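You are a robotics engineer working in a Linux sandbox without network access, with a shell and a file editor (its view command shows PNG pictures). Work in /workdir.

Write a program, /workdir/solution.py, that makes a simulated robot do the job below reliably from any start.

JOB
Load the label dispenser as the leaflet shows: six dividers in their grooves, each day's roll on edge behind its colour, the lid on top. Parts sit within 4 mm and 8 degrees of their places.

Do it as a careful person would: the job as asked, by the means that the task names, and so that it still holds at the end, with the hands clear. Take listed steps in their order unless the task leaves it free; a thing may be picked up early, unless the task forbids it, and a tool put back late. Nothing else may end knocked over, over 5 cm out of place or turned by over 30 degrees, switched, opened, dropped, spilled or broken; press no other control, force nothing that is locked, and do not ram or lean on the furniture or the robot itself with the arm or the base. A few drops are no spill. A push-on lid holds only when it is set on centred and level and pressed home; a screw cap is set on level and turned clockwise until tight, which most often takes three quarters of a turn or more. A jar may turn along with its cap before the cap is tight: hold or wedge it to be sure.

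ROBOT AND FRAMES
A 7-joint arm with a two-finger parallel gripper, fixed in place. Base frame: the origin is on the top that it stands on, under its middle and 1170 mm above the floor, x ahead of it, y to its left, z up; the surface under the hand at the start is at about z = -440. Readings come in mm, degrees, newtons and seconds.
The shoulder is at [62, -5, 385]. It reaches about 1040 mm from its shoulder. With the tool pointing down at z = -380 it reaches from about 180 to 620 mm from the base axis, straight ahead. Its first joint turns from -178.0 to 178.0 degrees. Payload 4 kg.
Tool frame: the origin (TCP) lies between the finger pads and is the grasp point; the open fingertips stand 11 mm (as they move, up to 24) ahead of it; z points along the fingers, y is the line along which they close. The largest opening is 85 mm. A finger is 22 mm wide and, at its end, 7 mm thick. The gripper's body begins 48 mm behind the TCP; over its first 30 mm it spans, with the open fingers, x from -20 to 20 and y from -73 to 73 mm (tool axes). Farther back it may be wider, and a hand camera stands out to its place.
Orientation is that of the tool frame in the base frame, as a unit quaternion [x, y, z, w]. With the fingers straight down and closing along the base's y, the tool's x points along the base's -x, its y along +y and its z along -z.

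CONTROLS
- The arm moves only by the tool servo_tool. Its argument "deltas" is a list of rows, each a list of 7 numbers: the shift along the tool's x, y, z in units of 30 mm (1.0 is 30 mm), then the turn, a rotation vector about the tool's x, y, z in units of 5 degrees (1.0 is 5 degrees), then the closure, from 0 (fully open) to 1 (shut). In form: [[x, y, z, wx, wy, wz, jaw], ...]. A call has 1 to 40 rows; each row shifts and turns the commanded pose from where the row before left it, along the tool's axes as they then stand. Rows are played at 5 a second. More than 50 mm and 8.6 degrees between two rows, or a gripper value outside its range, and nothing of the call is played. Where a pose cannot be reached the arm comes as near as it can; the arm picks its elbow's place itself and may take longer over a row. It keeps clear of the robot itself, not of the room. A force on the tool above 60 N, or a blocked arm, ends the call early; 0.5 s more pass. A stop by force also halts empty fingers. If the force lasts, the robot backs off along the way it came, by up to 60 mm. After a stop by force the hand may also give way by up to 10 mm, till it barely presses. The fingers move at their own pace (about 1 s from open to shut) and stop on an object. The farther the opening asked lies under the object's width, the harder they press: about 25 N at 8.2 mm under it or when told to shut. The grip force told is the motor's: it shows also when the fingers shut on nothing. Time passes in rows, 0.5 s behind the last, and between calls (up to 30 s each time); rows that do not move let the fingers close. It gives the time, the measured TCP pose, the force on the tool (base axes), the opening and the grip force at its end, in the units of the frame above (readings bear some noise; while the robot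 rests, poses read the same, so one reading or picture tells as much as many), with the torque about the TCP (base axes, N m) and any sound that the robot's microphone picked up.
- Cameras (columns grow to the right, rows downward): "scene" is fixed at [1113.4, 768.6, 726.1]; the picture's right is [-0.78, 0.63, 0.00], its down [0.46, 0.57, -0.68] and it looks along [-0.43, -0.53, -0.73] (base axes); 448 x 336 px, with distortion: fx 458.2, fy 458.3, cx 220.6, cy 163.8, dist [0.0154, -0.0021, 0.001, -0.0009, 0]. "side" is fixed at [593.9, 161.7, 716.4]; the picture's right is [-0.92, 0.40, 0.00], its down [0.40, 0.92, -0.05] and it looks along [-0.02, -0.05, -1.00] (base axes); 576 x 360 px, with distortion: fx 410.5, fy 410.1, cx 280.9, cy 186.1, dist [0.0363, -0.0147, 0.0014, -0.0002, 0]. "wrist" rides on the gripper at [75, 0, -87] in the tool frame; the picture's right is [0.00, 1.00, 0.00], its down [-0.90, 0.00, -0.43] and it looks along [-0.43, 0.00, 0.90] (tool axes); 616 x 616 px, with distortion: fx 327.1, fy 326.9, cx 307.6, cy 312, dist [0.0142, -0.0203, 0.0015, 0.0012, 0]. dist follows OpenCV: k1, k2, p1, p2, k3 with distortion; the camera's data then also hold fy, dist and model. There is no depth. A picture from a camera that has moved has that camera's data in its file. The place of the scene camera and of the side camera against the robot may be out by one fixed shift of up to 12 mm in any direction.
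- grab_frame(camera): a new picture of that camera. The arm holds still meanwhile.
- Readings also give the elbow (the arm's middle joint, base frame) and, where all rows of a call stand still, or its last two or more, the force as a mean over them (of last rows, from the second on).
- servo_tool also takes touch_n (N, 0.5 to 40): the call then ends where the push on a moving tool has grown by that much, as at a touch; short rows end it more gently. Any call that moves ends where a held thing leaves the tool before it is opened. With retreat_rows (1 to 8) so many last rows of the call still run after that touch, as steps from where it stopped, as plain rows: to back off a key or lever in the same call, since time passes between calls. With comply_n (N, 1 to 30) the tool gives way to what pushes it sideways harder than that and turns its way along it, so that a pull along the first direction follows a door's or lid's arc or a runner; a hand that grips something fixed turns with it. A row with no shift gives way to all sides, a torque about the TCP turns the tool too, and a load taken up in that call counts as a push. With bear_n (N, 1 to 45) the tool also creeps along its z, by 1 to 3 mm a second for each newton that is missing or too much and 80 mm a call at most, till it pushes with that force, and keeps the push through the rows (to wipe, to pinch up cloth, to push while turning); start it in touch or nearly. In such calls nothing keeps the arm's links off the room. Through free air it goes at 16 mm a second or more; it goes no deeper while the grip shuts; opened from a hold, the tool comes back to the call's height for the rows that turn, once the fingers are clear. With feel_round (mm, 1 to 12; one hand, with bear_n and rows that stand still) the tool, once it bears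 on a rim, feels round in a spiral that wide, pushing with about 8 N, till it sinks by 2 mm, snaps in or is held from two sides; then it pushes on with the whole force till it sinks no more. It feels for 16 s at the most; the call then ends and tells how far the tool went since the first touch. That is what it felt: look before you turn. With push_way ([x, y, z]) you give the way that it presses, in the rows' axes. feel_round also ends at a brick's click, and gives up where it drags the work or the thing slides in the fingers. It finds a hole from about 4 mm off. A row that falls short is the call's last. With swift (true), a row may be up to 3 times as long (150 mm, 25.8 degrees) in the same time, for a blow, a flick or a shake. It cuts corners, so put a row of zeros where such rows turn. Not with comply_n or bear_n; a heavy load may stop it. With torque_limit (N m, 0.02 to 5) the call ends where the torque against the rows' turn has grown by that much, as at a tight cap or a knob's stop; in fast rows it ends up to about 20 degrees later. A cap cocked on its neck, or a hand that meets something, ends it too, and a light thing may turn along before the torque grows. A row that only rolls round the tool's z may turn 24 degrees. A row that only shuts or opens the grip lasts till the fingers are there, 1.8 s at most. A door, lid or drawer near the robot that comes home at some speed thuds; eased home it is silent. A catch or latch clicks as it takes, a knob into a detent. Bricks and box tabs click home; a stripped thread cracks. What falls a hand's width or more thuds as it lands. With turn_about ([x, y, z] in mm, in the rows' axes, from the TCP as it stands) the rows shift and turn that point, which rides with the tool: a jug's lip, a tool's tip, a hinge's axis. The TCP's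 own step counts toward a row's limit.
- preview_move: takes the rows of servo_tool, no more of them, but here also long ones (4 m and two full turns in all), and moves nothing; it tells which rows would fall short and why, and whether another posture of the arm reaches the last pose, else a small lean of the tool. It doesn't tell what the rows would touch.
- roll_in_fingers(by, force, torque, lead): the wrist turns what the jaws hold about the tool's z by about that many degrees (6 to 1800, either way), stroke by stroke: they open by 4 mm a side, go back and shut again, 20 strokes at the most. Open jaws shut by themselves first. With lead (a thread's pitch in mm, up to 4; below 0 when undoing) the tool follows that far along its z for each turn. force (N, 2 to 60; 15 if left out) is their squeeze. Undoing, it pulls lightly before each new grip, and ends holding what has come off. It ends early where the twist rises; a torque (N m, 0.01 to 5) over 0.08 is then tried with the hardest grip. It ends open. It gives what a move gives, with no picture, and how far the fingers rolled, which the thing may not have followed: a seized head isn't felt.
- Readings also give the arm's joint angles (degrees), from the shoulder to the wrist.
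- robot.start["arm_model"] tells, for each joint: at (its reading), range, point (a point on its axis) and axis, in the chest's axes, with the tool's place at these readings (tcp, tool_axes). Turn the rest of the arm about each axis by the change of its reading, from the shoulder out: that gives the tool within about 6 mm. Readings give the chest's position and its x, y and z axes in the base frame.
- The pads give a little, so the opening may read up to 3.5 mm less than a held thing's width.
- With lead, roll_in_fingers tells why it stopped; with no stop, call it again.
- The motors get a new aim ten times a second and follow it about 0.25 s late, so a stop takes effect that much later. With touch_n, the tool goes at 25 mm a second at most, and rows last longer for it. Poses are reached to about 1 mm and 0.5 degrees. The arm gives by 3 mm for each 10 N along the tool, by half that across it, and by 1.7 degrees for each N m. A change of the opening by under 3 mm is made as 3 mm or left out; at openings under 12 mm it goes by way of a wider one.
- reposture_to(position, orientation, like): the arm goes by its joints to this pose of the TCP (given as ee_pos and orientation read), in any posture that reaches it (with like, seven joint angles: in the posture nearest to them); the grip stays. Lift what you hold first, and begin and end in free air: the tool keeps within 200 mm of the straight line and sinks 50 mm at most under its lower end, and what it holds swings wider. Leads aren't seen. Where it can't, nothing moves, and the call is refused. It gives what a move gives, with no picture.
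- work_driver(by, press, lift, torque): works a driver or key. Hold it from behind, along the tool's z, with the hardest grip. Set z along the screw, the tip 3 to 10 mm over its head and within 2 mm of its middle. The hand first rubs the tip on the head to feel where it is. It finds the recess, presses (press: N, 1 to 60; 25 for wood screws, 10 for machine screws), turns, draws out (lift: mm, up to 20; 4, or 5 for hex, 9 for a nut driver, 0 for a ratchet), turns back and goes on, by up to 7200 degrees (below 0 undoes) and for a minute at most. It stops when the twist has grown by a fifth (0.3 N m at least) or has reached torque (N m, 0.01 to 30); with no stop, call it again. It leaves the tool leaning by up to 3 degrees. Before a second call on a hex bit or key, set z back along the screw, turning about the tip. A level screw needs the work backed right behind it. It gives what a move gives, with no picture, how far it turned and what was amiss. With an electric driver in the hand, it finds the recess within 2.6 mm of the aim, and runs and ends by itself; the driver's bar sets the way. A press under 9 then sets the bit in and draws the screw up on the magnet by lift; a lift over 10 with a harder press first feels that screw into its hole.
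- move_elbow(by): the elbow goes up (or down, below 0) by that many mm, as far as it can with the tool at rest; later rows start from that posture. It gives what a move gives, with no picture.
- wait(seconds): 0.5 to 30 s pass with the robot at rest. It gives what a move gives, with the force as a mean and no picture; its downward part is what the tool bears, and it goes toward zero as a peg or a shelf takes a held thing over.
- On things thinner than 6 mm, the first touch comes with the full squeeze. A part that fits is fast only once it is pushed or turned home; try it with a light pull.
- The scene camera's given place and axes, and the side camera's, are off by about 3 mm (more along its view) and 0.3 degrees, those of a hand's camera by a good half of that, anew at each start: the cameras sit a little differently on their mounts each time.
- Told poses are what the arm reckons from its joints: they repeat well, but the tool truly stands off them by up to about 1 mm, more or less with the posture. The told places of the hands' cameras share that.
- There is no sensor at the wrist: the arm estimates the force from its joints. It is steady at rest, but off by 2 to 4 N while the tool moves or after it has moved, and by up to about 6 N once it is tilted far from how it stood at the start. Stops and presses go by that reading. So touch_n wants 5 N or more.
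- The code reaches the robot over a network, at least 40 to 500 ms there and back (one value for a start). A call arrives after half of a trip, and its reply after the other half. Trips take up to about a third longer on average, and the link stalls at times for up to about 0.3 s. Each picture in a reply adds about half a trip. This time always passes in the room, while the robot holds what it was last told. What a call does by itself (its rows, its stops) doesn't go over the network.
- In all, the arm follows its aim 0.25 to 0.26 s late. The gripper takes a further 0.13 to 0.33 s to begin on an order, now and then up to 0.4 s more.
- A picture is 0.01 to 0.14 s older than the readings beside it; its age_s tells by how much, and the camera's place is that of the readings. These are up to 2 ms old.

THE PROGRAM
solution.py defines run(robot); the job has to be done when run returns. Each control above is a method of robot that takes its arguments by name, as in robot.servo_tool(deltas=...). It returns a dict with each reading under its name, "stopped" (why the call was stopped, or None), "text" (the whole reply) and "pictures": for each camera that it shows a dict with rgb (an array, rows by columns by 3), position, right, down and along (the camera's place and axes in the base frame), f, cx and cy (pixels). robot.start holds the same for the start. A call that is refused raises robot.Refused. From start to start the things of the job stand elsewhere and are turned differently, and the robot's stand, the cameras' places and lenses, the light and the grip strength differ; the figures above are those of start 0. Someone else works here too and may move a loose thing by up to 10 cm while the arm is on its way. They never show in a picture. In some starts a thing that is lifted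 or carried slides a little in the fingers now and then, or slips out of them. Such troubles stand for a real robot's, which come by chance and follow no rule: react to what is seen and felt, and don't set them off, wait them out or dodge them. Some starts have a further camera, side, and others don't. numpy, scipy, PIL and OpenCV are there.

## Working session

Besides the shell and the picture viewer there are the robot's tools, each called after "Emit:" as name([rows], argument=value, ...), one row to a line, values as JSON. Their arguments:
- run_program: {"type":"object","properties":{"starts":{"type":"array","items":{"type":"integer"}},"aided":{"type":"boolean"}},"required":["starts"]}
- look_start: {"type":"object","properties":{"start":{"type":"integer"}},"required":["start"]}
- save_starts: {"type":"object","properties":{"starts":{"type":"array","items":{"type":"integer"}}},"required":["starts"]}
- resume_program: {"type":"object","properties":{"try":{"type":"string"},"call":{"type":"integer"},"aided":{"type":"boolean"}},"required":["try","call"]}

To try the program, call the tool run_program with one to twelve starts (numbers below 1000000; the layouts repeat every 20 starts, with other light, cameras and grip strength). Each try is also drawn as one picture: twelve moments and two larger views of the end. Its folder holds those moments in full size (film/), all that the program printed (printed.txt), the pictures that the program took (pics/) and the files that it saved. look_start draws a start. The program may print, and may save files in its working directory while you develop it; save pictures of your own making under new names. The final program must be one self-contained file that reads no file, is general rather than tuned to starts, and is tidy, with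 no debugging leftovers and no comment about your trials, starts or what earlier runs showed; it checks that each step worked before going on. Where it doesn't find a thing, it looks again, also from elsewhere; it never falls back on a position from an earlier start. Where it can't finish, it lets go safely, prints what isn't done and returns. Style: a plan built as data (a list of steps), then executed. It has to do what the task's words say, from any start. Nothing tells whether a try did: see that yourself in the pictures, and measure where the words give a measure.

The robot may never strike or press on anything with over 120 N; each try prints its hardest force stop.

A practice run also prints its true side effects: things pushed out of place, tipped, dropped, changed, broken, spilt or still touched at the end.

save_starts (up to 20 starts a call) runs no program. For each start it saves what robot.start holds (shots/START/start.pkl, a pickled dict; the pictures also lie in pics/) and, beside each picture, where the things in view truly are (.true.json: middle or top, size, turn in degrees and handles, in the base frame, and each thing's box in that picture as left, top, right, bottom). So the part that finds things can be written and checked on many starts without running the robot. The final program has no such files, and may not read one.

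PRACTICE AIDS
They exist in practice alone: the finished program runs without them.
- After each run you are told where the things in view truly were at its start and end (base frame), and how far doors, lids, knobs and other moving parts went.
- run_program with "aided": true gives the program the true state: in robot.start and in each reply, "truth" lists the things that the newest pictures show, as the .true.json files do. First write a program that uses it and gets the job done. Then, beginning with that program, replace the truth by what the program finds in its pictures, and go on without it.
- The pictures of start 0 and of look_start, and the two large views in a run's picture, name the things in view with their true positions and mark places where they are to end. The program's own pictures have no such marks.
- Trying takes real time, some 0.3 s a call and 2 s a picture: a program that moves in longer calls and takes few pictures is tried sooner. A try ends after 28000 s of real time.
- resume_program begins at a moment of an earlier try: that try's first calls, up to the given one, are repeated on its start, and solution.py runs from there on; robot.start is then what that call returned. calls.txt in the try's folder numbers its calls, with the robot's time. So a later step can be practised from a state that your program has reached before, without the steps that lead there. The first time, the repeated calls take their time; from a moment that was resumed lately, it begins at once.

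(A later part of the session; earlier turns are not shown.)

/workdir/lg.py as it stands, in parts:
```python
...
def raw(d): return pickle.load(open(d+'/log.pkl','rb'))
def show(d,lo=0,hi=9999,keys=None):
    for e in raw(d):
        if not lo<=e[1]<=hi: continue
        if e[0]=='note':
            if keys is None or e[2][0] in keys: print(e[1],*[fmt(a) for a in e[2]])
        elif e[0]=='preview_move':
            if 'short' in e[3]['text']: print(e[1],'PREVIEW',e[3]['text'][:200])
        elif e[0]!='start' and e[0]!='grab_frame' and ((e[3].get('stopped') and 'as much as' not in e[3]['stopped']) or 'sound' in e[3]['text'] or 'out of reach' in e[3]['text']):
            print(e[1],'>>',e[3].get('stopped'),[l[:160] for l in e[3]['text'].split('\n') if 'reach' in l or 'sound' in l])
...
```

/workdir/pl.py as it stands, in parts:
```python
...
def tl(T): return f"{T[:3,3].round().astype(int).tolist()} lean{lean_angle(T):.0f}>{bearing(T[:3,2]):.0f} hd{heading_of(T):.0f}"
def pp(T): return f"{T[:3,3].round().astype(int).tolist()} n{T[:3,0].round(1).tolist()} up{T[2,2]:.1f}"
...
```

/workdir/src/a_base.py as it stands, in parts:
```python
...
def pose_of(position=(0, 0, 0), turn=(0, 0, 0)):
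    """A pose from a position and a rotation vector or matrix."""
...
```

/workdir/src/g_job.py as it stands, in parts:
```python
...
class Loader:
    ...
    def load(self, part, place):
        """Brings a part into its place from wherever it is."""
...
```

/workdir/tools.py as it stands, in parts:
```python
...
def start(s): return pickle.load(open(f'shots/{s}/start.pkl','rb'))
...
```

```bash
cd /workdir; python rc.py 021/5 0 9999 | cut -c1-230 | head -70
```

```text
23   DROP divider 8 15
42 located divider [591, 42, -423] n[0.26, 0.03, 0.97] up-0.21 credit 1.03 err [0, 1, -1]
47   transfer c290 n0 w75 [584, 48, -405] lean20>-56 hd-28 -> [535, 304, -374] n[-0.0, 0.0, 1.0] up0.00 [523, 307, -357] lean30>-16 hd-16
47   down 1.14
48   gripped 74.80
50 >> in row 15: the arm was blocked (forearm on something outside); the   16 [533, 286, -313] lean29>-18 hd-18 [64, 111, 34, 63, -28, 6, -67]
53   set down [0.8, 0.2, 0.8, -0.1, -0.2, 0.0]
74 located divider [592, 41, -423] n[-0.25, -0.0, -0.97] up-0.21 credit 1.03 err [0, 0, -1]
79   transfer c291 n0 w75 [585, 48, -405] lean19>-52 hd-29 -> [535, 304, -374] n[0.0, -0.0, -1.0] up0.00 [523, 307, -358] lean30>-16 hd-16
79   down 0.71
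80   gripped 74.80
82 >> in row 15: the arm was blocked; the commanded pose is now the measu  16 [534, 284, -313] lean28>-18 hd-18 [64, 111, 34, 63, -34, 6, -62]
85   set down [-1.4, 0.7, -1.1, 0.2, 0.4, -0.0]
106 located divider [590, 42, -423] n[0.24, 0.04, 0.97] up-0.19 credit 1.03 err [-1, 1, -1]
111   transfer c292 n0 w75 [584, 49, -405] lean21>-55 hd-29 -> [535, 304, -374] n[-0.0, 0.0, 1.0] up0.00 [523, 307, -358] lean30>-16 hd-16
111   down 0.45
112   gripped 74.80
114 >> in row 14: the arm was blocked; the commanded pose is now the measu  16 [536, 280, -312] lean29>-19 hd-19 [65, 111, 35, 63, -36, 7, -61]
115 >> in row 1: the arm was blocked (forearm on something outside); the c  14 [536, 280, -312] lean29>-19 hd-19 [64, 111, 35, 63, -36, 7, -61]
118   set down [-0.1, 0.0, -0.2, 0.2, -0.2, 0.4]
139 located divider [591, 42, -423] n[0.24, 0.04, 0.97] up-0.18 credit 1.05 err [0, 0, -1]
144   transfer c292 n0 w75 [584, 49, -405] lean21>-54 hd-29 -> [535, 304, -374] n[-0.0, 0.0, 1.0] up0.00 [523, 307, -358] lean30>-16 hd-16
144   down 1.03
145   gripped 74.80
147 >> in row 14: the arm was blocked (forearm on something outside); the   16 [537, 282, -312] lean29>-18 hd-19 [64, 111, 35, 63, -37, 6, -60]
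150   set down [0.2, -0.7, 0.2, -0.0, -0.2, -0.2]
171 located divider [592, 42, -424] n[-0.24, -0.01, -0.97] up-0.20 credit 1.05 err [0, 0, -2]
176   transfer c294 n0 w75 [585, 49, -405] lean20>-53 hd-30 -> [535, 304, -374] n[0.0, -0.0, -1.0] up0.00 [523, 307, -358] lean30>-16 hd-16
176   down 0.37
177   gripped 74.80
179 >> in row 14: the arm was blocked (forearm on something outside); the   16 [537, 281, -312] lean29>-18 hd-18 [65, 112, 35, 63, -38, 6, -59]
182   set down [0.2, -1.1, -0.3, -0.2, -0.2, -0.3]
203 located divider [593, 43, -422] n[-0.27, 0.03, -0.96] up-0.25 credit 1.04 err [0, 1, 0]
208   transfer c296 n0 w75 [587, 49, -404] lean17>-52 hd-30 -> [544, 336, -374] n[0.0, -0.0, -1.0] up0.00 [532, 339, -358] lean30>-16 hd-16
208   down 1.28
209   gripped 74.80
211 >> in row 15: the arm was blocked (forearm on something outside); the   17 [541, 308, -312] lean28>-18 hd-18 [65, 112, 38, 58, -37, 12, -62]
214   set down [0.1, -0.2, 0.4, 0.1, 0.0, 0.1]
235 located divider [593, 43, -423] n[-0.24, -0.01, -0.97] up-0.20 credit 1.04 err [0, 0, -1]
240   transfer c291 n0 w75 [587, 50, -405] lean20>-52 hd-29 -> [535, 304, -374] n[0.0, -0.0, -1.0] up0.00 [523, 307, -358] lean30>-16 hd-16
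240   down 1.10
241   gripped 74.80
243 >> in row 14: the arm was blocked (forearm on something outside); the   16 [535, 282, -314] lean29>-18 hd-18 [65, 112, 35, 63, -38, 6, -58]
246   set down [-0.5, 0.6, -0.8, -0.0, -0.0, 0.1]
267 located divider [593, 45, -423] n[-0.25, -0.01, -0.97] up-0.21 credit 1.04 err [0, 0, -1]
272   transfer c291 n0 w75 [587, 52, -405] lean19>-52 hd-28 -> [535, 304, -374] n[0.0, -0.0, -1.0] up0.00 [523, 307, -358] lean30>-16 hd-16
272   down 0.28
273   gripped 74.80
275 >> in row 15: the arm was blocked (forearm on something outside); the   16 [534, 282, -313] lean28>-18 hd-18 [64, 111, 35, 63, -38, 6, -58]
276 >> in row 1: the arm was blocked (forearm on something outside); the c  14 [535, 282, -312] lean29>-18 hd-18 [65, 111, 35, 63, -38, 6, -58]
279 >> in row 5: the arm was blocked (forearm on something outside); the c  8 [522, 283, -339] lean29>-18 hd-19 [67, 116, 37, 59, -40, 8, -62]
280 >> in row 3: the arm was blocked (forearm on something outside); the c  7 [522, 274, -332] lean29>-19 hd-18 [66, 114, 36, 62, -39, 6, -60]
282 >> in row 3: the arm was blocked; the commanded pose is now the measur  12 [520, 261, -328] lean29>-20 hd-18 [65, 113, 34, 64, -38, 4, -59]
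283 >> in row 4: the arm was blocked (forearm on something outside); the c  6 [523, 252, -312] lean29>-22 hd-19 [65, 111, 33, 68, -38, 3, -58]
289 TROUBLE the divider is not where it was
308   forget divider <0.31 n616 [534.5, 303.7, -404.7, 74.7]>
308   forget divider <0.20 n460 [593.6, 46.3, -423.2, -175.5]>
332   forget divider <0.34 n191 [543.7, 335.9, -404.8, 73.6]>
332 located divider [528, 270, -404] n[0.27, 0.96, -0.02] up1.00 credit 0.78 err [2, -1, 0]
337   down 29.79
338 TROUBLE the fingers met something above the divider
357 located divider [544, 335, -404] n[0.27, 0.96, -0.0] up1.00 credit 1.13 err [1, 0, 0]
362   down 0.65
363   gripped 2.80
375 OK
401   DROP divider 2 15
420 located divider [524, 272, -404] n[0.27, 0.96, -0.01] up1.00 credit 1.13 err [-1, 0, 0]
425   down 2.26
426   gripped 2.80
438 OKTraceback (most recent call last):
  File "/workdir/rc.py", line 21, in <module>
    print(e[1],'located',n[1],pp(n[2]),f'credit {best:.2f}',t and f"err {(n[2][:3,3]-t['centre']).round().astype(int).tolist()}"); best=0
    ~~~~~^^^^^^^^^^^^^^^^^^^^^^^^^^^^^^^^^^^^^^^^^^^^^^^^^^^^^^^^^^^^^^^^^^^^^^^^^^^^^^^^^^^^^^^^^^^^^^^^^^^^^^^^^^^^^^^^^^^^^^^^
BrokenPipeError: [Errno 32] Broken pipe
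```

```bash
cd /workdir; python rc.py 021/6 0 9999 | cut -c1-230 | head -60; python - <<'P'
import pickle
d=pickle.load(open('/workdir/shots/3/start.pkl','rb'))
print(d['arm_model'])
print({k:v for k,v in d.items() if k not in('pictures','arm_model','text')})
P
```

```text
23   DROP divider 13 16
50 located divider [606, -5, -397] n[-0.05, 0.99, 0.15] up0.98 credit 1.02 err [-2, -1, 1]
55   down 0.44
56   gripped 2.90
73 OK
103   DROP divider 8 16
122   forget divider <0.36 n391 [526.9, 359.4, -405.1, 74.0]>
130 located divider [563, 187, -409] n[-0.44, 0.9, 0.03] up-1.00 credit 1.09 err [-2, -1, 1]
144   drag c248 [537, 175, -365] lean0>-127 hd-0 [40, 69, 0] short 17.05
171 located divider [567, 189, -411] n[-0.44, 0.9, 0.01] up1.00 credit 1.17 err [1, 1, -1]
176   transfer c376 n0 w3 [529, 170, -387] lean29>29 hd26 -> [690, 59, -404] n[-0.26, -0.97, 0.0] up-0.00 [670, 64, -366] lean60>-15 hd165
176   down 3.00
177   gripped 3.20
299   set down [14.2, 1.2, -28.8, -0.2, 1.5, 0.2]
301 TROUBLE the divider does not go in
328 located divider [552, 180, -410] n[-0.54, 0.83, 0.14] up0.99 credit 1.02 err [1, 0, 0]
333   down 0.65
334   gripped 2.90
346 OK
396 >> in row 5: the held thing left the tool; the commanded pose is now t  16 [521, 355, -287] lean10>-9 hd-16 [48, 102, 14, 53, -15, 20, -53]
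415 located divider [536, 372, -402] n[0.22, 0.77, -0.6] up0.80 credit 1.09 err [-1, -2, -1]
444   transfer c256 n0 w75 [534, 366, -400] lean23>73 hd-106 -> [602, 20, -373] n[-0.0, 0.0, -1.0] up0.00 [605, 20, -367] lean30>-2 hd-2
444   down 0.82
445   gripped 74.90
448   loose 0.53 [0.7, -0.3, -4.1, -0.4, 1.2, 0.5]
450   set down [0.7, 0.6, -0.0, -0.1, 0.0, -0.0]
478 located divider [592, 22, -375] n[0.04, 0.01, 1.0] up0.04 credit 1.11 err [-2, 0, -2]
491   transfer c241 n0 w75 [592, 22, -372] lean3>-172 hd-3 -> [602, 20, -373] n[0.0, -0.0, 1.0] up0.00 [602, 20, -370] lean0>178 hd-2
491   down 0.96
492   gripped 74.90
495   loose 0.67 [-0.9, 0.9, -0.7, 1.1, -1.1, 0.5]
497   set down [0.7, 0.2, 0.6, -0.1, 0.1, 0.1]
533 located divider [601, 20, -373] n[-0.0, 0.02, 1.0] up-0.00 credit 1.01 err [-3, -1, 0]
547   transfer c256 n0 w75 [601, 20, -370] lean1>-86 hd-2 -> [604, 20, -375] n[0.0, -0.0, 1.0] up0.00 [604, 20, -372] lean0>179 hd-1
547   down 0.44
548   gripped 74.90
551   loose 0.73 [-5.6, 0.6, -0.1, 0.4, 2.9, -0.1]
553   set down [0.6, 0.5, 0.7, -0.3, -0.4, 0.1]
589 located divider [604, 20, -374] n[0.03, 0.03, 1.0] up0.03 credit 1.01 err [-2, 0, -1]
603   transfer c236 n0 w75 [604, 20, -371] lean2>-136 hd-2 -> [603, 20, -374] n[0.0, -0.0, 1.0] up0.00 [603, 20, -371] lean0>179 hd-1
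603   down 0.53
604   gripped 74.90
607   loose 0.70 [-1.7, 0.7, 0.5, 0.4, 0.1, -1.1]
609   set down [0.3, 0.1, -0.6, 0.2, 0.2, -0.4]
645 located divider [603, 20, -373] n[0.0, 0.02, 1.0] up-0.00 credit 1.03 err [-2, 0, 0]
650   transfer c247 n0 w60 [602, 5, -365] lean1>-100 hd-92 -> [603, 20, -375] n[0.0, -0.0, 1.0] up0.00 [604, 35, -367] lean0>179 hd89
650   down 0.55
651   gripped 59.90
654   loose 0.41 [-3.3, -2.6, 3.0, 3.6, -3.2, 3.9]
656   set down [-0.2, 1.4, -1.8, -0.3, 0.0, 0.1]
684   forget divider <0.37 n199 [537.5, 392.4, -404.7, 74.6]>
684   forget divider <0.36 n102 [544.2, 423.5, -404.8, 74.2]>
692 located divider [601, 20, -373] n[0.01, 0.01, 1.0] up-0.01 credit 1.06 err [-3, -1, 0]
697   transfer c250 n0 w60 [602, 35, -366] lean1>-125 hd-92 -> [603, 20, -375] n[0.0, -0.0, 1.0] up0.00 [603, 5, -368] lean0>179 hd89
697   down 0.65
698   gripped 59.60
701   loose 0.75 [-1.1, 0.2, 0.0, 0.1, 1.0, 1.4]
703   set down [0.2, 0.8, -1.6, 0.2, -0.2, 0.0]
747 located divider [602, 20, -373] n[-0.0, 0.02, 1.0] up0.00 credit 0.99 err [-2, -1, 0]
752   transfer c249 n0 w60 [602, 5, -366] lean1>-88 hd-91 -> [603, 20, -375] n[0.0, -0.0, 1.0] up0.00 [604, 35, -368] lean0>179 hd89
{'at': [18.34, 49.53, -15.76, 90.26, 17.72, 42.76, 137.93], 'range': [[-175.0, 175.0], [-126.0, 126.0], [-175.0, 175.0], [2.0, 145.0], [-175.0, 175.0], [-117.0, 117.0], [-175.0, 175.0]], 'point': [[60.0, 0.0, -128.3], [61.7, -5.1, 0.0], [215.6, 39.2, 136.6], [364.5, 95.1, 274.4], [466.6, 195.0, 122.5], [519.9, 243.2, 44.7], [519.5, 243.2, -122.8]], 'axis': [[0.0, 0.0, 1.0], [-0.3147, 0.9492, 0.0], [-0.7221, -0.2394, -0.649], [-0.4702, 0.858, 0.2067], [-0.5041, -0.4533, 0.7351], [-0.6684, 0.7438, 0.0004], [0.0013, 0.0007, 1.0]], 'slides': [False, False, False, False, False, False, False], 'tcp': [519.4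, 243.1, -264.8], 'tool_axes': [[-1.0, 0.0021, 0.0013], [0.0021, 1.0, -0.0007], [-0.0013, -0.0007, -1.0]]}
{'stopped': None, 'time_s': 0.0, 'ee_pos': [519.4, 242.9, 119.9], 'orientation': [0.001, 1.0, 0.0, -0.001], 'wrist_force': [0.0, 0.0, 0.0], 'moment': [0.0, 0.0, 0.0], 'gripper_width': 85.3, 'finger_force': 0.0, 'joint angles': [18.3, 49.5, -15.8, 90.3, 17.7, 42.8, 137.9], 'elbow': [365.0, 95.1, 659.1], 'chest position': [-0.1, 0.1, 384.7], 'chest axes': [[1.0, -0.0002, 0.0], [0.0002, 1.0, 0.0], [0.0, 0.0, 1.0]]}
```

```bash
cd /workdir; python - <<'P'
from PIL import Image
import glob
ims=[Image.open(f).convert('RGB') for f in [sorted(glob.glob('shots/%d/pics/*scene.png'%s))[0] for s in (5,6,3,4,1,7)]]
W,H=ims[0].size
m=Image.new('RGB',(3*560,2*420))
for i,im in enumerate(ims): m.paste(im.resize((560,420)),((i%3)*560,(i//3)*420))
m.save('v/a.png')
P
ls runs/021_start5/film | head -20; cat lay.py
```

```text
00_0s.png
01_145s.png
02_352s.png
03_869s.png
04_1589s.png
05_2184s.png
06_3351s.png
07_4345s.png
08_5365s.png
09_6627s.png
10_7734s.png
11_9358s.png
from pl import *
def layout(s):
    T={}
    for f in glob.glob(f'shots/{s}/pics/*.true.json'):
        for t in json.load(open(f))['things']: T[(t['name'],tuple(t['centre']))]=t
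    T=list(T.values()); g=lambda k:[t for t in T if k in t['name']]
    d=g('label dispenser')[0]; table=d['foot_top_z'][0]
    P=lambda c,y:pose_of((c[0],c[1],table),y*Z)
    D=g('divider'); D=[t for t in D if t['name']=='divider']; R=g('label roll'); l=g('lid')[0]
    disp=Thing('dispenser',DISPENSER,P(d['centre'],d['yaw'])); lid=Thing('lid',LID,P(l['centre'],l['yaw']))
    rack=Thing('rack',RACK,P(np.mean([t['centre'] for t in D],0),D[0]['yaw'])); tray=Thing('tray',TRAY,P(np.mean([t['centre'] for t in R],0),R[0]['yaw']+90))
    return table,disp,lid,rack,tray,len(D),len(R)
class SynFloor(FloorPlan):
    def __init__(s,things,centre):
        s.grid=ground_grid(centre,s.HALF,s.CELL); s.table=centre[2]; x,y=s.grid[...,0],s.grid[...,1]
        unknown=((x<400)&(y>-160)&(y<300))|(x<190)|(y<-300)|(y>480) if s.table<-100 else ((x>455)&(y>-410)&(y<-10))|(x<0)|(y>170)|(y<-660)|((x<170)&(y>-140))
        s.depth=s.CELL*distance_transform_edt(unknown)
def bench_of(s,loaded,rolls=0,missing=1):
    """loaded dividers in the dispenser, `missing` astray"""
    table,disp,lid,rack,tray,_,_=layout(s)
    slots=sorted([rack.pose@p for p in RACK_SLOTS],key=lambda p:np.linalg.norm(p[:3,3]-disp.position))
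    if disp.pose[1,0]<0: disp.pose=disp.pose@pose_of(turn=180*Z)
    th=[disp,lid,rack,tray]+[Thing('divider',DIVIDER,disp.pose@pose_of((PITCH*(k-2.5),0,35))) for k in range(loaded)]+[Thing('divider',DIVIDER,p) for p in slots[loaded+missing:]]
    th+=[Thing('roll',ROLL,disp.pose@pose_of((PITCH*(k-3),0,32.5))) for k in range(rolls)]+[Thing('roll',ROLL,tray.pose@p) for p in TRAY_SLOTS[rolls+(loaded==6):]]
    disp.contents=[t for t in th[4:4+loaded]]; rack.contents=th[4+loaded:4+loaded+len(slots[loaded+missing:])]
    return FakeBench(FakeArm(SHO),th,table,SynFloor(th,disp.position))
SHELF=[0,2,3,4,5,6,8,9,13,14,15,16,17,18]
if __name__=='__main__':
    ims=[]
    for s in SHELF+[1,7]:
        b=bench_of(s,0); im=np.full((300,260,3),255,np.uint8); o=np.array([300,-330]) if b.table<0 else np.array([0,-660]); k=1/2.9 if b.table>=0 else 1/2.7
        px=lambda P:((P[...,:2]-o)*k).astype(int)
        for r in (600,690): cv2.circle(im,tuple(px(np.array([0,0.]))),int(r*k),(255,150,150),1)
        for t in b.known:
            for u in px(apply(t.pose,t.shape.points)): cv2.circle(im,tuple(u),0,(0,0,0),-1)
        ims.append(label(im,f'{s} {layout(s)[-2:]}')[:,:190])
    montage(ims,8,'v/a.png',1)
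```

View /workdir/v/a.png

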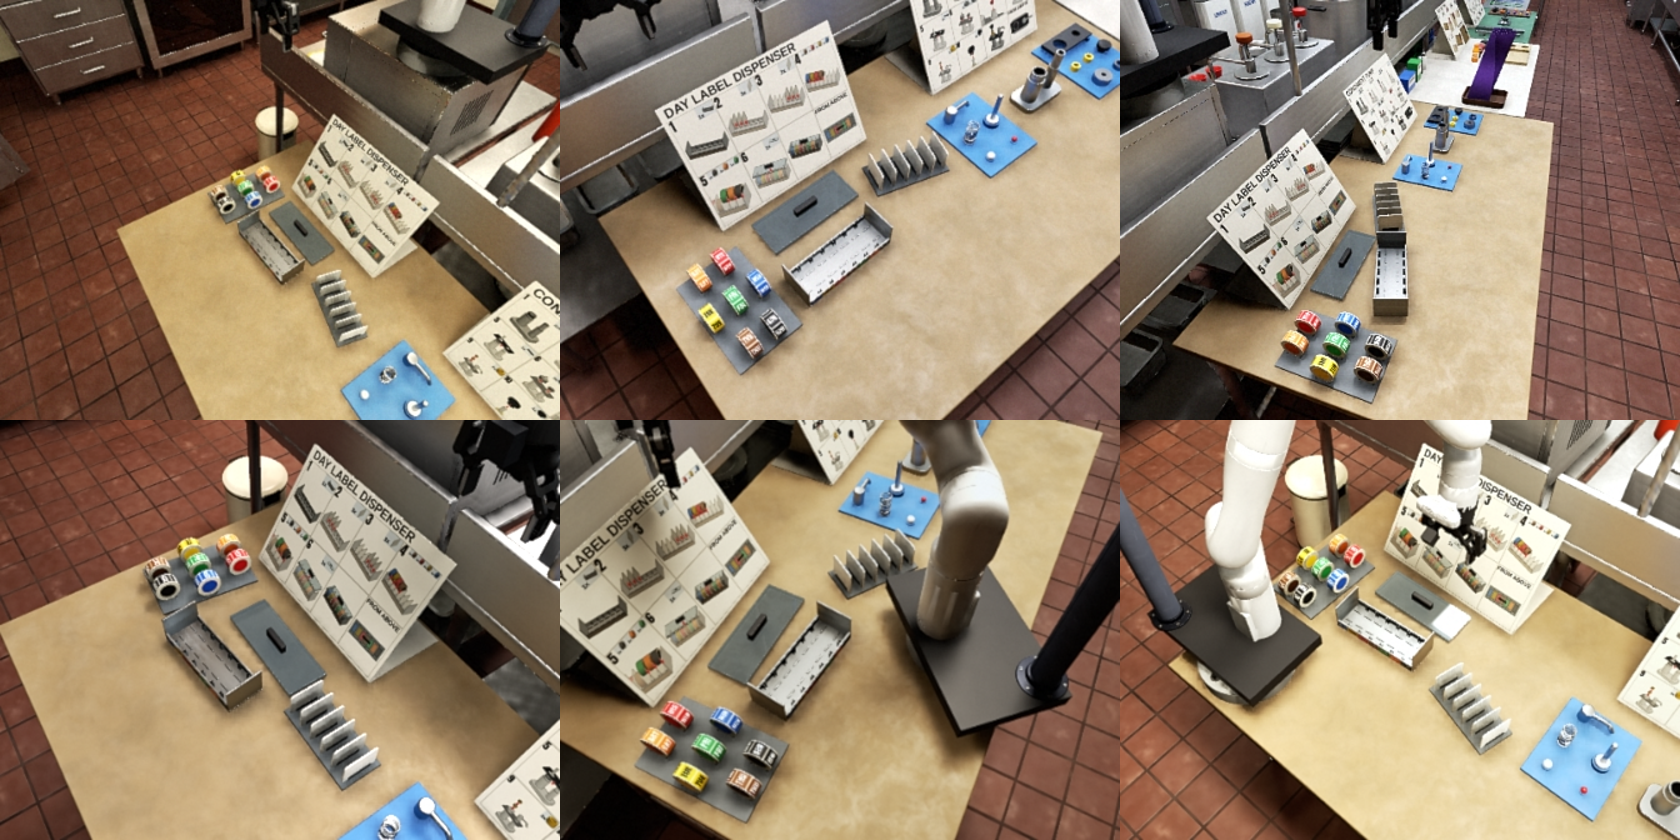

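View /workdir/runs/021_start5/film.png

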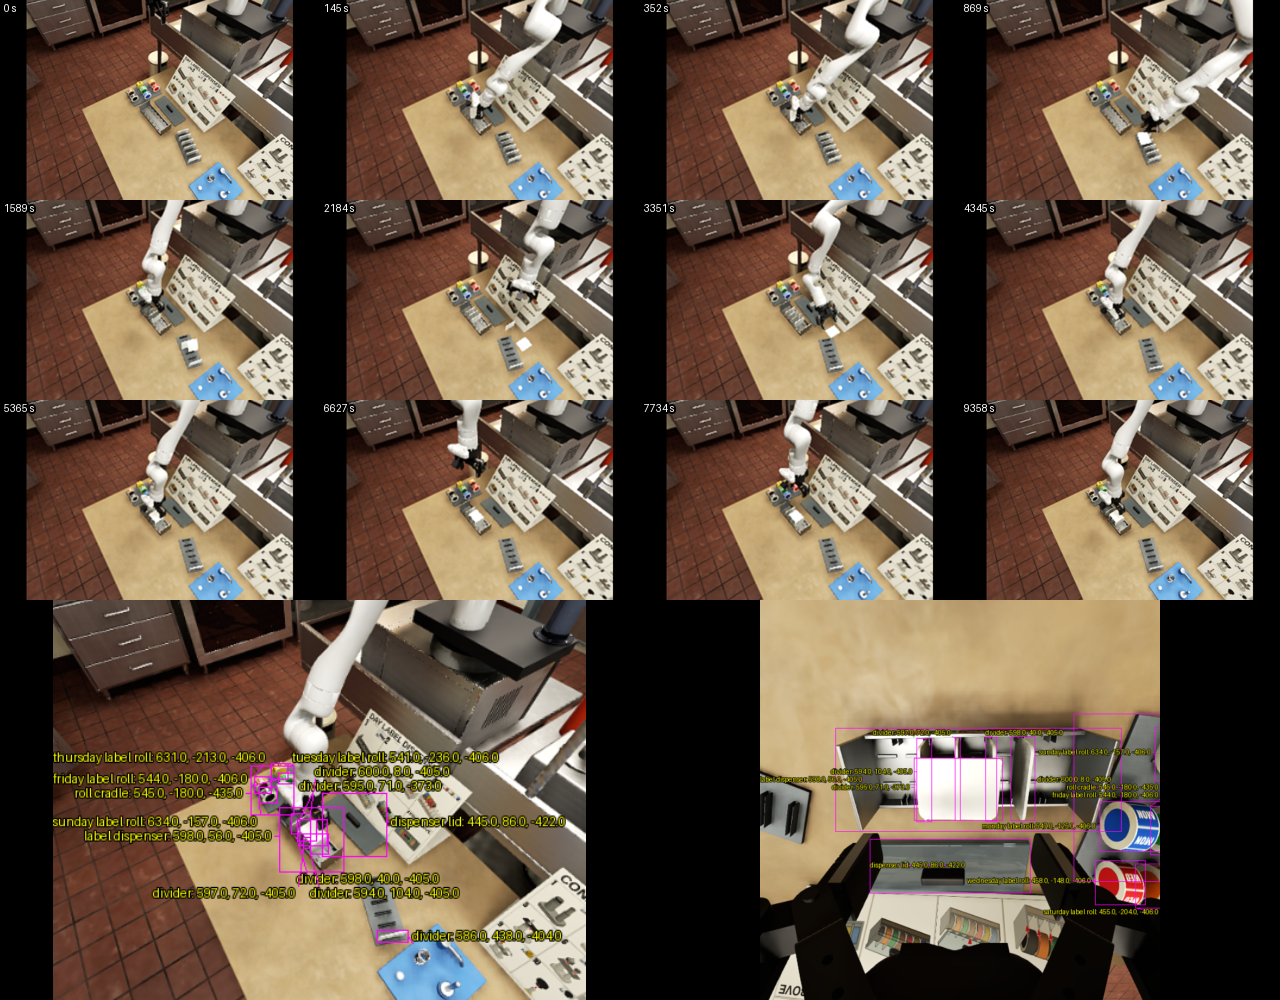

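```bash
cd /workdir; python - <<'P'
from lg import *
from pl import tl,pp
L=raw('runs/021_start6')
for e in L:
    if 474<=e[1]<=492:
        if e[0]=='note' and e[2][0]=='transfer': n=e[2]; print(e[1],f'transfer c{n[2]:.0f} w{n[4]:.0f}',tl(n[5]),'->',pp(n[6]),tl(n[7]))
        elif e[0]=='preview_move': print('   ',len(e[2]['deltas']),e[3]['text'][:420].replace('\n',' | '))
        elif e[0]!='note': print(e[1],e[0],e[3].get('joint angles'),e[3].get('elbow'))
P
```

```text
474 grab_frame None None
475 servo_tool [7.2, 107.2, -13.1, 20.7, 15.8, 50.4, -3.5] [460.1, 45.1, 262.0]
476 grab_frame None None
477 servo_tool [-7.8, 93.3, -7.6, 64.3, 18.8, 23.5, -12.7] [475.0, -61.8, 362.0]
478 grab_frame None None
479 servo_tool [3.3, 100.1, -8.1, 55.3, 19.3, 25.5, -12.2] [474.2, 19.1, 312.0]
480 move_elbow [3.3, 100.1, -8.1, 55.4, 19.3, 25.5, -12.2] [474.0, 18.1, 311.9]
480 transfer c144 w75 [575, 23, -368] lean43>-4 hd-3 -> [418, 368, -410] n[0.3, -1.0, 0.0] up1.0 [419, 362, -393] lean45>105 hd-75
    11 would fall short: row 11 (row 11: joint 2 at its end (1 is at the shoulder); short by 14.0 mm and 0.0 degrees; no clear posture reaches the last pose from here; it does with the tool turned by [-8.0, -10.0, -7.0] degrees about the base axes)
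481 transfer c153 w75 [576, 23, -363] lean43>-4 hd-3 -> [418, 368, -410] n[0.3, -1.0, 0.0] up1.0 [421, 357, -393] lean45>105 hd-75
    11 would fall short: row 11 (row 11: joint 2 at its end (1 is at the shoulder); short by 14.0 mm and 0.0 degrees; no clear posture reaches the last pose from here; it does with the tool turned by [-8.0, -10.0, -7.0] degrees about the base axes)
482 transfer c183 w75 [576, 23, -358] lean43>-4 hd-3 -> [598, 278, -410] n[-0.5, -0.9, 0.0] up1.0 [589, 264, -393] lean45>60 hd-120
    12 would fall short: row 12 (row 12: joint 2, 7 at its end (1 is at the shoulder); short by 48.0 mm and 1.0 degrees; no clear posture reaches the last pose from here; it does with the tool turned by [-13.0, -1.0, -7.0] degrees about the base axes)
483 transfer c203 w75 [591, 22, -359] lean43>-4 hd-3 -> [580, 260, -410] n[-1.0, 0.3, 0.0] up1.0 [564, 264, -408] lean45>-15 hd165
    15 would fall short: row 15 (row 15: joint 2 at its end (1 is at the shoulder); short by 27.0 mm and 0.0 degrees; no clear posture reaches the last pose from here; it does with the tool turned by [10.0, 8.0, 7.0] degrees about the base axes)
484 transfer c213 w75 [590, 22, -368] lean43>-4 hd-3 -> [562, 242, -410] n[-1.0, 0.3, 0.0] up1.0 [555, 244, -408] lean45>-15 hd165
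    15 would fall short: row 15 (row 15: joint 2 at its end (1 is at the shoulder); short by 19.0 mm and 0.0 degrees; no clear posture reaches the last pose from here; it does with the tool turned by [10.0, 8.0, 7.0] degrees about the base axes)
485 transfer c215 w75 [575, 23, -368] lean43>-4 hd-3 -> [598, 278, -410] n[-1.0, 0.0, 0.0] up1.0 [591, 278, -393] lean45>-0 hd180
    14 would fall short: row 14 (row 14: joint 2, 7 at its end (1 is at the shoulder); short by 19.0 mm and 0.0 degrees; no clear posture reaches the last pose from here; it does with the tool turned by [8.0, 11.0, 7.0] degrees about the base axes)
486 transfer c215 w75 [576, 23, -363] lean43>-4 hd-3 -> [598, 296, -410] n[-1.0, 0.0, 0.0] up1.0 [586, 296, -393] lean45>-0 hd180
    14 would fall short: row 14 (row 14: joint 2, 7 at its end (1 is at the shoulder); short by 29.0 mm and 0.0 degrees; no clear posture reaches the last pose from here; it does with the tool turned by [8.0, 11.0, 7.0] degrees about the base axes)
487 transfer c216 w75 [591, 22, -363] lean43>-4 hd-3 -> [598, 296, -410] n[-1.0, 0.0, 0.0] up1.0 [586, 296, -408] lean45>-0 hd180
    15 would fall short: row 15 (row 15: joint 2, 7 at its end (1 is at the shoulder); short by 44.0 mm and 0.0 degrees; no clear posture reaches the last pose from here)
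488 transfer c241 w75 [592, 22, -372] lean3>-172 hd-3 -> [602, 20, -373] n[0.0, -0.0, 1.0] up0.0 [602, 20, -370] lean0>178 hd-2
    6 every row is in reach
490 servo_tool [-0.8, 109.2, -8.2, 42.4, 15.6, 31.8, -13.2] [457.0, -11.1, 247.1]
491 servo_tool [-0.5, 115.9, -9.1, 32.3, 15.0, 35.2, -11.3] [439.0, -8.8, 202.0]
492 servo_tool [-0.5, 115.9, -9.1, 32.1, 15.0, 35.3, -11.1] [439.0, -8.8, 202.0]
```

```bash
cd /workdir; python - <<'P'
from lg import *
from pl import tl,pp
L=raw('runs/021_start5')
for e in L:
    if e[1]<=56 and e[0] in('servo_tool','move_elbow'):
        T=pose_of(e[3]['ee_pos'],Rotation.from_quat(e[3]['orientation']).as_matrix())
        print(e[1],e[0][:5],tl(T),np.round(e[3].get('joint angles')).astype(int).tolist(),np.round(e[3].get('elbow')).astype(int).tolist())
P
```

```text
2 servo [510, -79, 124] lean0>58 hd-10 [-25, 45, -23, 104, 27, 37, -24] [326, -131, 683]
4 servo [595, 92, -90] lean0>-75 hd-24 [4, 75, -11, 80, 24, 28, -52] [465, 19, 496]
6 servo [706, 44, -238] lean0>164 hd21 [-1, 108, -26, 22, 32, 53, 9] [462, -12, 259]
8 servo [522, -170, -198] lean0>-10 hd-20 [-25, 86, -7, 81, 31, 15, -26] [438, -182, 415]
10 servo [453, 51, -198] lean0>-42 hd7 [9, 84, 2, 100, 27, -5, -29] [474, 62, 425]
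12 servo [511, 326, -198] lean0>54 hd19 [30, 90, -12, 66, 26, 27, -35] [428, 205, 390]
15 servo [503, 191, -282] lean0>109 hd-16 [21, 97, -3, 71, 14, 12, -50] [452, 146, 334]
17 servo [510, 216, -327] lean0>82 hd-16 [23, 104, -4, 59, 13, 17, -50] [438, 155, 283]
19 servo [516, 240, -327] lean0>82 hd-16 [25, 105, -5, 55, 12, 20, -51] [430, 168, 277]
20 servo [516, 240, -378] lean0>82 hd-16 [24, 114, -7, 42, 16, 24, -52] [413, 155, 217]
21 servo [517, 240, -378] lean0>82 hd-16 [24, 114, -7, 42, 16, 25, -52] [413, 155, 217]
22 servo [517, 240, -355] lean0>82 hd-16 [24, 110, -6, 48, 16, 22, -52] [423, 160, 244]
23 servo [583, 46, -288] lean0>134 hd-1 [0, 100, -10, 60, 26, 22, -24] [474, -9, 311]
24 servo [583, 45, -282] lean0>134 hd-1 [0, 99, -10, 61, 26, 22, -24] [475, -9, 318]
25 servo [601, 57, -282] lean0>-24 hd6 [0, 100, -12, 56, 28, 26, -18] [474, -5, 310]
26 move_ [601, 57, -281] lean0>-15 hd6 [4, 100, -4, 56, 10, 24, -6] [474, 23, 315]
27 servo [610, 40, -8] lean0>146 hd21 [-1, 65, -9, 82, 15, 34, 6] [442, -13, 561]
29 servo [575, 339, -8] lean0>-130 hd33 [29, 71, -10, 64, 13, 46, -8] [412, 187, 521]
31 servo [636, -221, -8] lean0>143 hd-21 [-23, 71, -4, 64, 5, 45, -3] [423, -160, 524]
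33 servo [789, 60, -8] lean2>2 hd21 [3, 88, -10, 20, 11, 70, 14] [480, 18, 397]
35 servo [570, 46, -128] lean0>93 hd5 [3, 77, -3, 84, 9, 19, -7] [470, 17, 478]
37 servo [501, 162, -238] lean0>0 hd20 [19, 90, -1, 81, 9, 9, -8] [459, 132, 382]
39 servo [649, 53, -238] lean0>66 hd5 [3, 97, -6, 49, 10, 34, -5] [477, 14, 333]
41 servo [523, -79, -237] lean0>-5 hd-10 [-11, 90, -1, 81, 9, 8, -8] [473, -83, 383]
43 servo [598, 57, -281] lean0>-121 hd6 [4, 100, -4, 57, 9, 24, -6] [474, 26, 315]
44 move_ [598, 57, -282] lean0>-121 hd6 [4, 100, -4, 57, 9, 24, -6] [474, 26, 315]
46 servo [578, 58, -374] lean20>-55 hd-28 [30, 115, 26, 50, -16, 15, -55] [390, 186, 202]
47 servo [585, 48, -406] lean20>-55 hd-28 [28, 121, 29, 39, -16, 20, -56] [380, 160, 163]
48 servo [586, 48, -405] lean20>-55 hd-28 [28, 121, 29, 39, -16, 20, -56] [380, 160, 163]
49 servo [586, 49, -384] lean20>-55 hd-28 [28, 117, 27, 46, -16, 17, -54] [391, 172, 189]
50 servo [533, 286, -313] lean29>-18 hd-18 [64, 111, 34, 63, -28, 6, -67] [236, 350, 231]
51 servo [582, 49, -360] lean20>-55 hd-28 [30, 114, 27, 53, -18, 14, -52] [395, 188, 214]
52 servo [586, 49, -391] lean20>-55 hd-28 [29, 119, 30, 44, -19, 18, -54] [383, 173, 178]
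53 servo [585, 48, -406] lean20>-56 hd-28 [28, 122, 31, 39, -19, 20, -55] [377, 162, 161]
54 servo [585, 48, -406] lean20>-56 hd-28 [28, 122, 31, 39, -19, 20, -55] [377, 162, 161]
55 servo [575, 64, -354] lean20>-56 hd-28 [32, 112, 26, 55, -18, 14, -52] [393, 200, 222]
56 servo [574, 64, -281] lean20>-56 hd-28 [32, 101, 23, 70, -17, 10, -48] [412, 214, 300]
```

```bash
cd /workdir; python rc.py 021/3 0 9999 | cut -c1-200 | grep -v -e '  down' -e gripped -e 'set down' -e loose | head -50; for r in 013 014 015 016 017 018 019 020; do for d in runs/${r}_*; do s=${d##*start}; echo == $r/$s; python rc.py $r/$s 2>/dev/null | cut -c1-170 | grep -e located -e transfer -e OK | head -9; done; done
```

```text
23   DROP divider 10 15
42 located divider [602, 27, -398] n[-0.2, 0.98, 0.04] up0.97 credit 1.14 err [0, -1, -1]
60 OK
90   DROP divider 0 15
109 located divider [499, 281, -405] n[-0.44, 0.9, 0.01] up1.00 credit 1.17 err [-1, -1, -1]
127 OK
137   DROP divider 6 15
156 located divider [557, 188, -431] n[-0.06, 0.2, 0.98] up0.20 credit 1.36 err [0, -1, 0]
161   transfer c235 n0 w75 [561, 176, -421] lean12>-58 hd113 -> [614, 2, -374] n[0.0, 0.0, 1.0] up0.00 [600, -3, -366] lean0>-161 hd19
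189 located divider [613, 1, -374] n[0.0, 0.0, 1.0] up0.00 credit 1.08 err [-1, 0, -1]
213   transfer c212 n0 w75 [613, 1, -371] lean0>-118 hd19 -> [615, 2, -374] n[0.0, 0.0, 1.0] up0.00 [615, 2, -371] lean0>-161 hd19
239 located divider [617, 1, -374] n[-0.01, 0.01, 1.0] up-0.00 credit 1.01 err [0, -1, -1]
263   transfer c215 n0 w75 [617, 1, -371] lean1>-50 hd19 -> [615, 3, -375] n[0.0, 0.0, 1.0] up0.00 [615, 3, -372] lean0>-161 hd19
289 located divider [616, 1, -374] n[-0.01, 0.01, 1.0] up-0.01 credit 1.01 err [-1, -1, -1]
313   transfer c214 n0 w75 [616, 1, -371] lean1>-40 hd18 -> [615, 2, -375] n[0.0, 0.0, 1.0] up0.00 [615, 2, -372] lean0>-161 hd19
339 located divider [614, 1, -374] n[-0.0, 0.01, 1.0] up-0.00 credit 1.05 err [-1, -1, -1]
363   transfer c213 n0 w75 [614, 1, -371] lean0>-61 hd18 -> [615, 2, -375] n[0.0, 0.0, 1.0] up0.00 [615, 2, -372] lean0>-161 hd19
389 located divider [614, 2, -374] n[-0.0, 0.02, 1.0] up0.00 credit 1.03 err [-1, -1, -1]
416   transfer c210 n0 w75 [614, 2, -371] lean1>-80 hd19 -> [615, 2, -375] n[0.0, 0.0, 1.0] up0.00 [615, 2, -372] lean0>-161 hd19
442 located divider [615, 0, -374] n[0.0, 0.02, 1.0] up0.01 credit 1.01 err [-1, -1, -1]
466   transfer c220 n0 w75 [615, 0, -371] lean1>-104 hd17 -> [615, 2, -375] n[0.0, 0.0, 1.0] up0.00 [615, 2, -372] lean0>-161 hd19
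494 located divider [616, 2, -374] n[0.0, 0.0, 1.0] up0.00 credit 1.01 err [-1, -1, -1]
518   transfer c213 n0 w75 [616, 2, -371] lean0>-128 hd19 -> [614, 2, -375] n[0.0, 0.0, 1.0] up0.00 [614, 2, -372] lean0>-161 hd19
545 located divider [615, 1, -374] n[-0.0, 0.01, 1.0] up-0.00 credit 1.03 err [-1, -1, -1]
572   transfer c215 n0 w75 [615, 1, -371] lean1>-70 hd18 -> [615, 3, -375] n[0.0, 0.0, 1.0] up0.00 [615, 3, -372] lean0>-161 hd19
598 located divider [614, -1, -374] n[-0.0, 0.01, 1.0] up0.00 credit 1.03 err [-1, -2, -1]
625   transfer c219 n0 w75 [614, 0, -371] lean0>-74 hd17 -> [615, 2, -375] n[0.0, 0.0, 1.0] up0.00 [615, 2, -372] lean0>-161 hd19
653 located divider [616, 1, -374] n[-0.0, 0.01, 1.0] up0.00 credit 1.02 err [-1, -1, -1]
665   transfer c167 n0 w75 [600, -4, -367] lean45>18 hd19 -> [431, 240, -412] n[-0.0, -1.0, 0.0] up1.00 [431, 233, -394] lean45>90 hd-90
691 located divider [429, 237, -411] n[-0.0, 1.0, 0.01] up1.00 credit 1.25 err [-1, -1, -1]
714 OK
== 013/3
80 located divider [516, 250, -421] n[-0.02, -0.01, -1.0] up-0.00 credit 1.10 err [-1, -1, -1]
84   transfer c135 n41 w75 [516, 250, -413] lean0>91 hd-65 -> [268, 408, -439] n[0.0, -0.0, -1.0] up0.00 [268, 408, -431] lean0>-30 hd-30
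109 located divider [516, 251, -421] n[-0.02, -0.01, -1.0] up-0.00 credit 1.12 err [-1, -1, -1]
113   transfer c134 n41 w75 [516, 251, -413] lean0>142 hd-66 -> [268, 407, -439] n[0.0, -0.0, -1.0] up0.00 [268, 407, -431] lean0>-30 hd-30
138 located divider [516, 250, -421] n[-0.02, -0.0, -1.0] up-0.01 credit 1.09 err [-1, -1, -1]
142   transfer c134 n46 w75 [516, 250, -413] lean0>119 hd-66 -> [268, 408, -439] n[0.0, -0.0, -1.0] up0.00 [268, 408, -431] lean0>-30 hd-30
169 OK
196 located divider [473, 255, -426] n[0.24, 0.12, -0.96] up0.10 credit 1.21 err [0, -1, -1]
200   transfer c174 n78 w75 [464, 258, -412] lean17>81 hd-40 -> [358, -253, -439] n[0.0, 0.0, -1.0] up0.00 [355, -259, -424] lean15>-120 hd60
== 013/31
62 located divider [254, -167, 30] n[0.05, -0.51, 0.86] up0.42 credit 1.01 err [-1, 2, 0]
66   transfer c79 n16 w75 [264, -162, 51] lean25>-155 hd-112 -> [12, -274, 29] n[0.26, -0.97, 0.0] up1.00 [17, -289, 46] lean45>105 hd-75
92 located divider [13, -274, 30] n[0.26, -0.97, -0.0] up1.00 credit 1.07 err [0, 1, 0]
114 OK
141 located divider [171, -345, 14] n[-0.01, -0.33, -0.94] up-0.32 credit 1.12 err [0, 1, -1]
145   transfer c142 n52 w75 [166, -355, 26] lean20>-92 hd-108 -> [102, -274, 1] n[-0.0, -0.0, -1.0] up0.00 [115, -266, 9] lean0>-150 hd30
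169 located divider [106, -271, 0] n[-0.0, -0.0, 1.0] up-0.00 credit 1.20 err [1, 2, -2]
173   transfer c95 n60 w75 [95, -278, 16] lean30>31 hd-149 -> [373, -123, 29] n[-0.0, -1.0, 0.0] up1.00 [373, -140, 42] lean60>90 hd90
200 located divider [372, -136, 0] n[0.0, -0.0, 1.0] up-0.00 credit 1.25 err [-1, 2, -2]
== 013/5
40 located divider [609, 32, -422] n[0.25, 0.03, -0.97] up0.20 credit 0.88 err [0, 0, -1]
44   transfer c155 n38 w60 [612, 45, -404] lean15>6 hd-120 -> [417, 386, -440] n[-0.0, 0.0, -1.0] up0.00 [414, 372, -423] lean0>165 hd75
68 located divider [420, 387, -440] n[0.0, 0.0, 1.0] up0.00 credit 1.25 err [0, 0, -2]
72   transfer c179 n12 w75 [412, 389, -425] lean15>-16 hd164 -> [237, 386, -440] n[-0.0, 0.0, 1.0] up0.00 [245, 384, -425] lean15>165 hd-15
158 OK
185 located divider [538, 305, -404] n[0.27, 0.96, -0.1] up0.99 credit 0.99 err [0, -1, 0]
202 OK
229 located divider [602, 181, -411] n[-0.05, 0.96, 0.29] up0.96 credit 1.11 err [0, 0, 0]
251 located divider [602, 181, -411] n[-0.04, 0.95, 0.32] up0.95 credit 1.07 err [0, -1, 0]
== 013/7
42 located divider [264, -178, 23] n[0.02, -0.02, 1.0] up0.02 credit 0.94 err [1, 0, -2]
46   transfer c87 n87 w75 [265, -161, 40] lean44>-97 hd-95 -> [170, -255, 29] n[-0.87, -0.5, 0.0] up1.00 [156, -263, 46] lean45>30 hd-150
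72 located divider [169, -256, 29] n[-0.87, -0.49, 0.0] up1.00 credit 1.08 err [1, 0, -1]
89 OK
136 located divider [266, -175, 36] n[-0.07, -0.68, 0.73] up0.64 credit 0.93 err [0, 1, -2]
140   transfer c48 n28 w3 [308, -157, 57] lean50>-123 hd-15 -> [170, -255, 29] n[0.0, 1.0, 0.0] up1.00 [144, -255, 72] lean0>90 hd180
164 located divider [173, -255, 29] n[0.01, -1.0, 0.0] up1.00 credit 1.08 err [0, 0, -1]
181 OK
228 located divider [280, -295, 44] n[0.06, -0.95, -0.31] up0.87 credit 0.98 err [0, 0, -1]
== 014/3
== 015/3
== 016/3
== 017/3
== 018/3
== 019/5
== 020/3
```

```bash
cd /workdir; python rc.py 021/4 0 9999 2>/dev/null| cut -c1-220 | head -24; cat > jt.py <<'P'
from lg import *
from pl import tl,pp
L=raw('runs/'+sys.argv[1].replace('/','_start'))
for e in L:
    if int(sys.argv[2])<=e[1]<=int(sys.argv[3]) and e[0] in('servo_tool','move_elbow','reposture_to'):
        T=pose_of(e[3]['ee_pos'],Rotation.from_quat(e[3]['orientation']).as_matrix())
        print(e[1],e[0][:5],tl(T),np.round(e[3].get('joint angles')).astype(int).tolist(),np.round(e[3].get('elbow')).astype(int).tolist(),'t%.0f'%e[3]['time_s'],(e[3]['stopped'] or '')[:60])
P
```

```text
43   DROP divider 5 16
62 located divider [531, 168, -425] n[-0.01, 0.01, -1.0] up-0.00 credit 1.52 err [0, 0, -1]
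79   transfer c198 n0 w75 [528, 156, -408] lean30>74 hd72 -> [524, 374, -373] n[-0.0, 0.0, -1.0] up0.00 [512, 374, -357] lean30>-1 hd-1
79   down 0.96
82   gripped 74.50
85   loose 0.88 [3.0, -0.2, -1.3, 0.1, -0.3, 1.0]
87   set down [0.3, -0.3, -0.1, -0.4, -0.0, -0.2]
98 >>  ['rm can: row 11 (row 11: joint 7 at its end (1 is at the shoulder); short by 17.0 mm and 2.'] 13 [800, 24, -9] lean7>1 hd16 [-10, 98, -87, 30, -87, -76, 176]
107 >>  ['rm can: row 10 (row 10: joint 7 at its end (1 is at the shoulder); short by 17.0 mm and 2.'] 13 [800, 24, -9] lean7>2 hd16 [-10, 97, -86, 30, -87, -75, 176]
116 >>  ['rm can: row 11 (row 11: joint 7 at its end (1 is at the shoulder); short by 19.0 mm and 2.'] 13 [799, 23, -9] lean7>4 hd16 [-10, 98, -88, 30, -86, -76, 176]
125 >>  ['rm can: row 11 (row 11: joint 7 at its end (1 is at the shoulder); short by 19.0 mm and 3.'] 13 [799, 22, -9] lean7>2 hd16 [-11, 98, -90, 31, -84, -76, 175]
134 >>  ['rm can: row 10 (row 10: joint 7 at its end (1 is at the shoulder); short by 16.0 mm and 2.'] 13 [800, 24, -9] lean7>2 hd16 [-10, 97, -86, 30, -87, -75, 175]
143 >>  ['rm can: row 10 (row 10: joint 7 at its end (1 is at the shoulder); short by 17.0 mm and 2.'] 12 [800, 23, -9] lean7>1 hd16 [-10, 98, -87, 30, -86, -76, 175]
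152 >>  ['rm can: row 10 (row 10: joint 7 at its end (1 is at the shoulder); short by 19.0 mm and 3.'] 13 [799, 22, -8] lean7>2 hd16 [-10, 98, -89, 30, -85, -76, 176]
161 >>  ['rm can: row 10 (row 10: joint 7 at its end (1 is at the shoulder); short by 17.0 mm and 2.'] 12 [799, 24, -9] lean7>3 hd16 [-10, 98, -87, 30, -87, -75, 175]
170 >>  ['rm can: row 10 (row 10: joint 7 at its end (1 is at the shoulder); short by 20.0 mm and 3.'] 13 [799, 22, -9] lean7>2 hd16 [-10, 98, -91, 30, -83, -77, 176]
177   down 0.69
178   gripped 2.70
180   DROP divider 0 16
190 >>  ['rm can: row 10 (row 10: joint 7 at its end (1 is at the shoulder); short by 16.0 mm and 2.'] 13 [799, 25, -8] lean7>1 hd16 [-10, 97, -86, 30, -87, -75, 175]
199 >>  ['rm can: row 11 (row 11: joint 7 at its end (1 is at the shoulder); short by 21.0 mm and 3.'] 13 [798, 22, -9] lean7>2 hd16 [-11, 98, -87, 31, -86, -76, 175]
208 >>  ['rm can: row 10 (row 10: joint 7 at its end (1 is at the shoulder); short by 16.0 mm and 2.'] 12 [800, 25, -8] lean7>2 hd16 [-10, 97, -87, 31, -87, -75, 175]
217 >>  ['rm can: row 10 (row 10: joint 7 at its end (1 is at the shoulder); short by 16.0 mm and 2.'] 12 [799, 25, -8] lean7>1 hd16 [-10, 96, -82, 31, -91, -74, 175]
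226 >>  ['rm can: row 11 (row 11: joint 7 at its end (1 is at the shoulder); short by 11.0 mm and 2.'] 13 [803, 29, -8] lean8>2 hd17 [-10, 99, -92, 31, -81, -76, 175]
```

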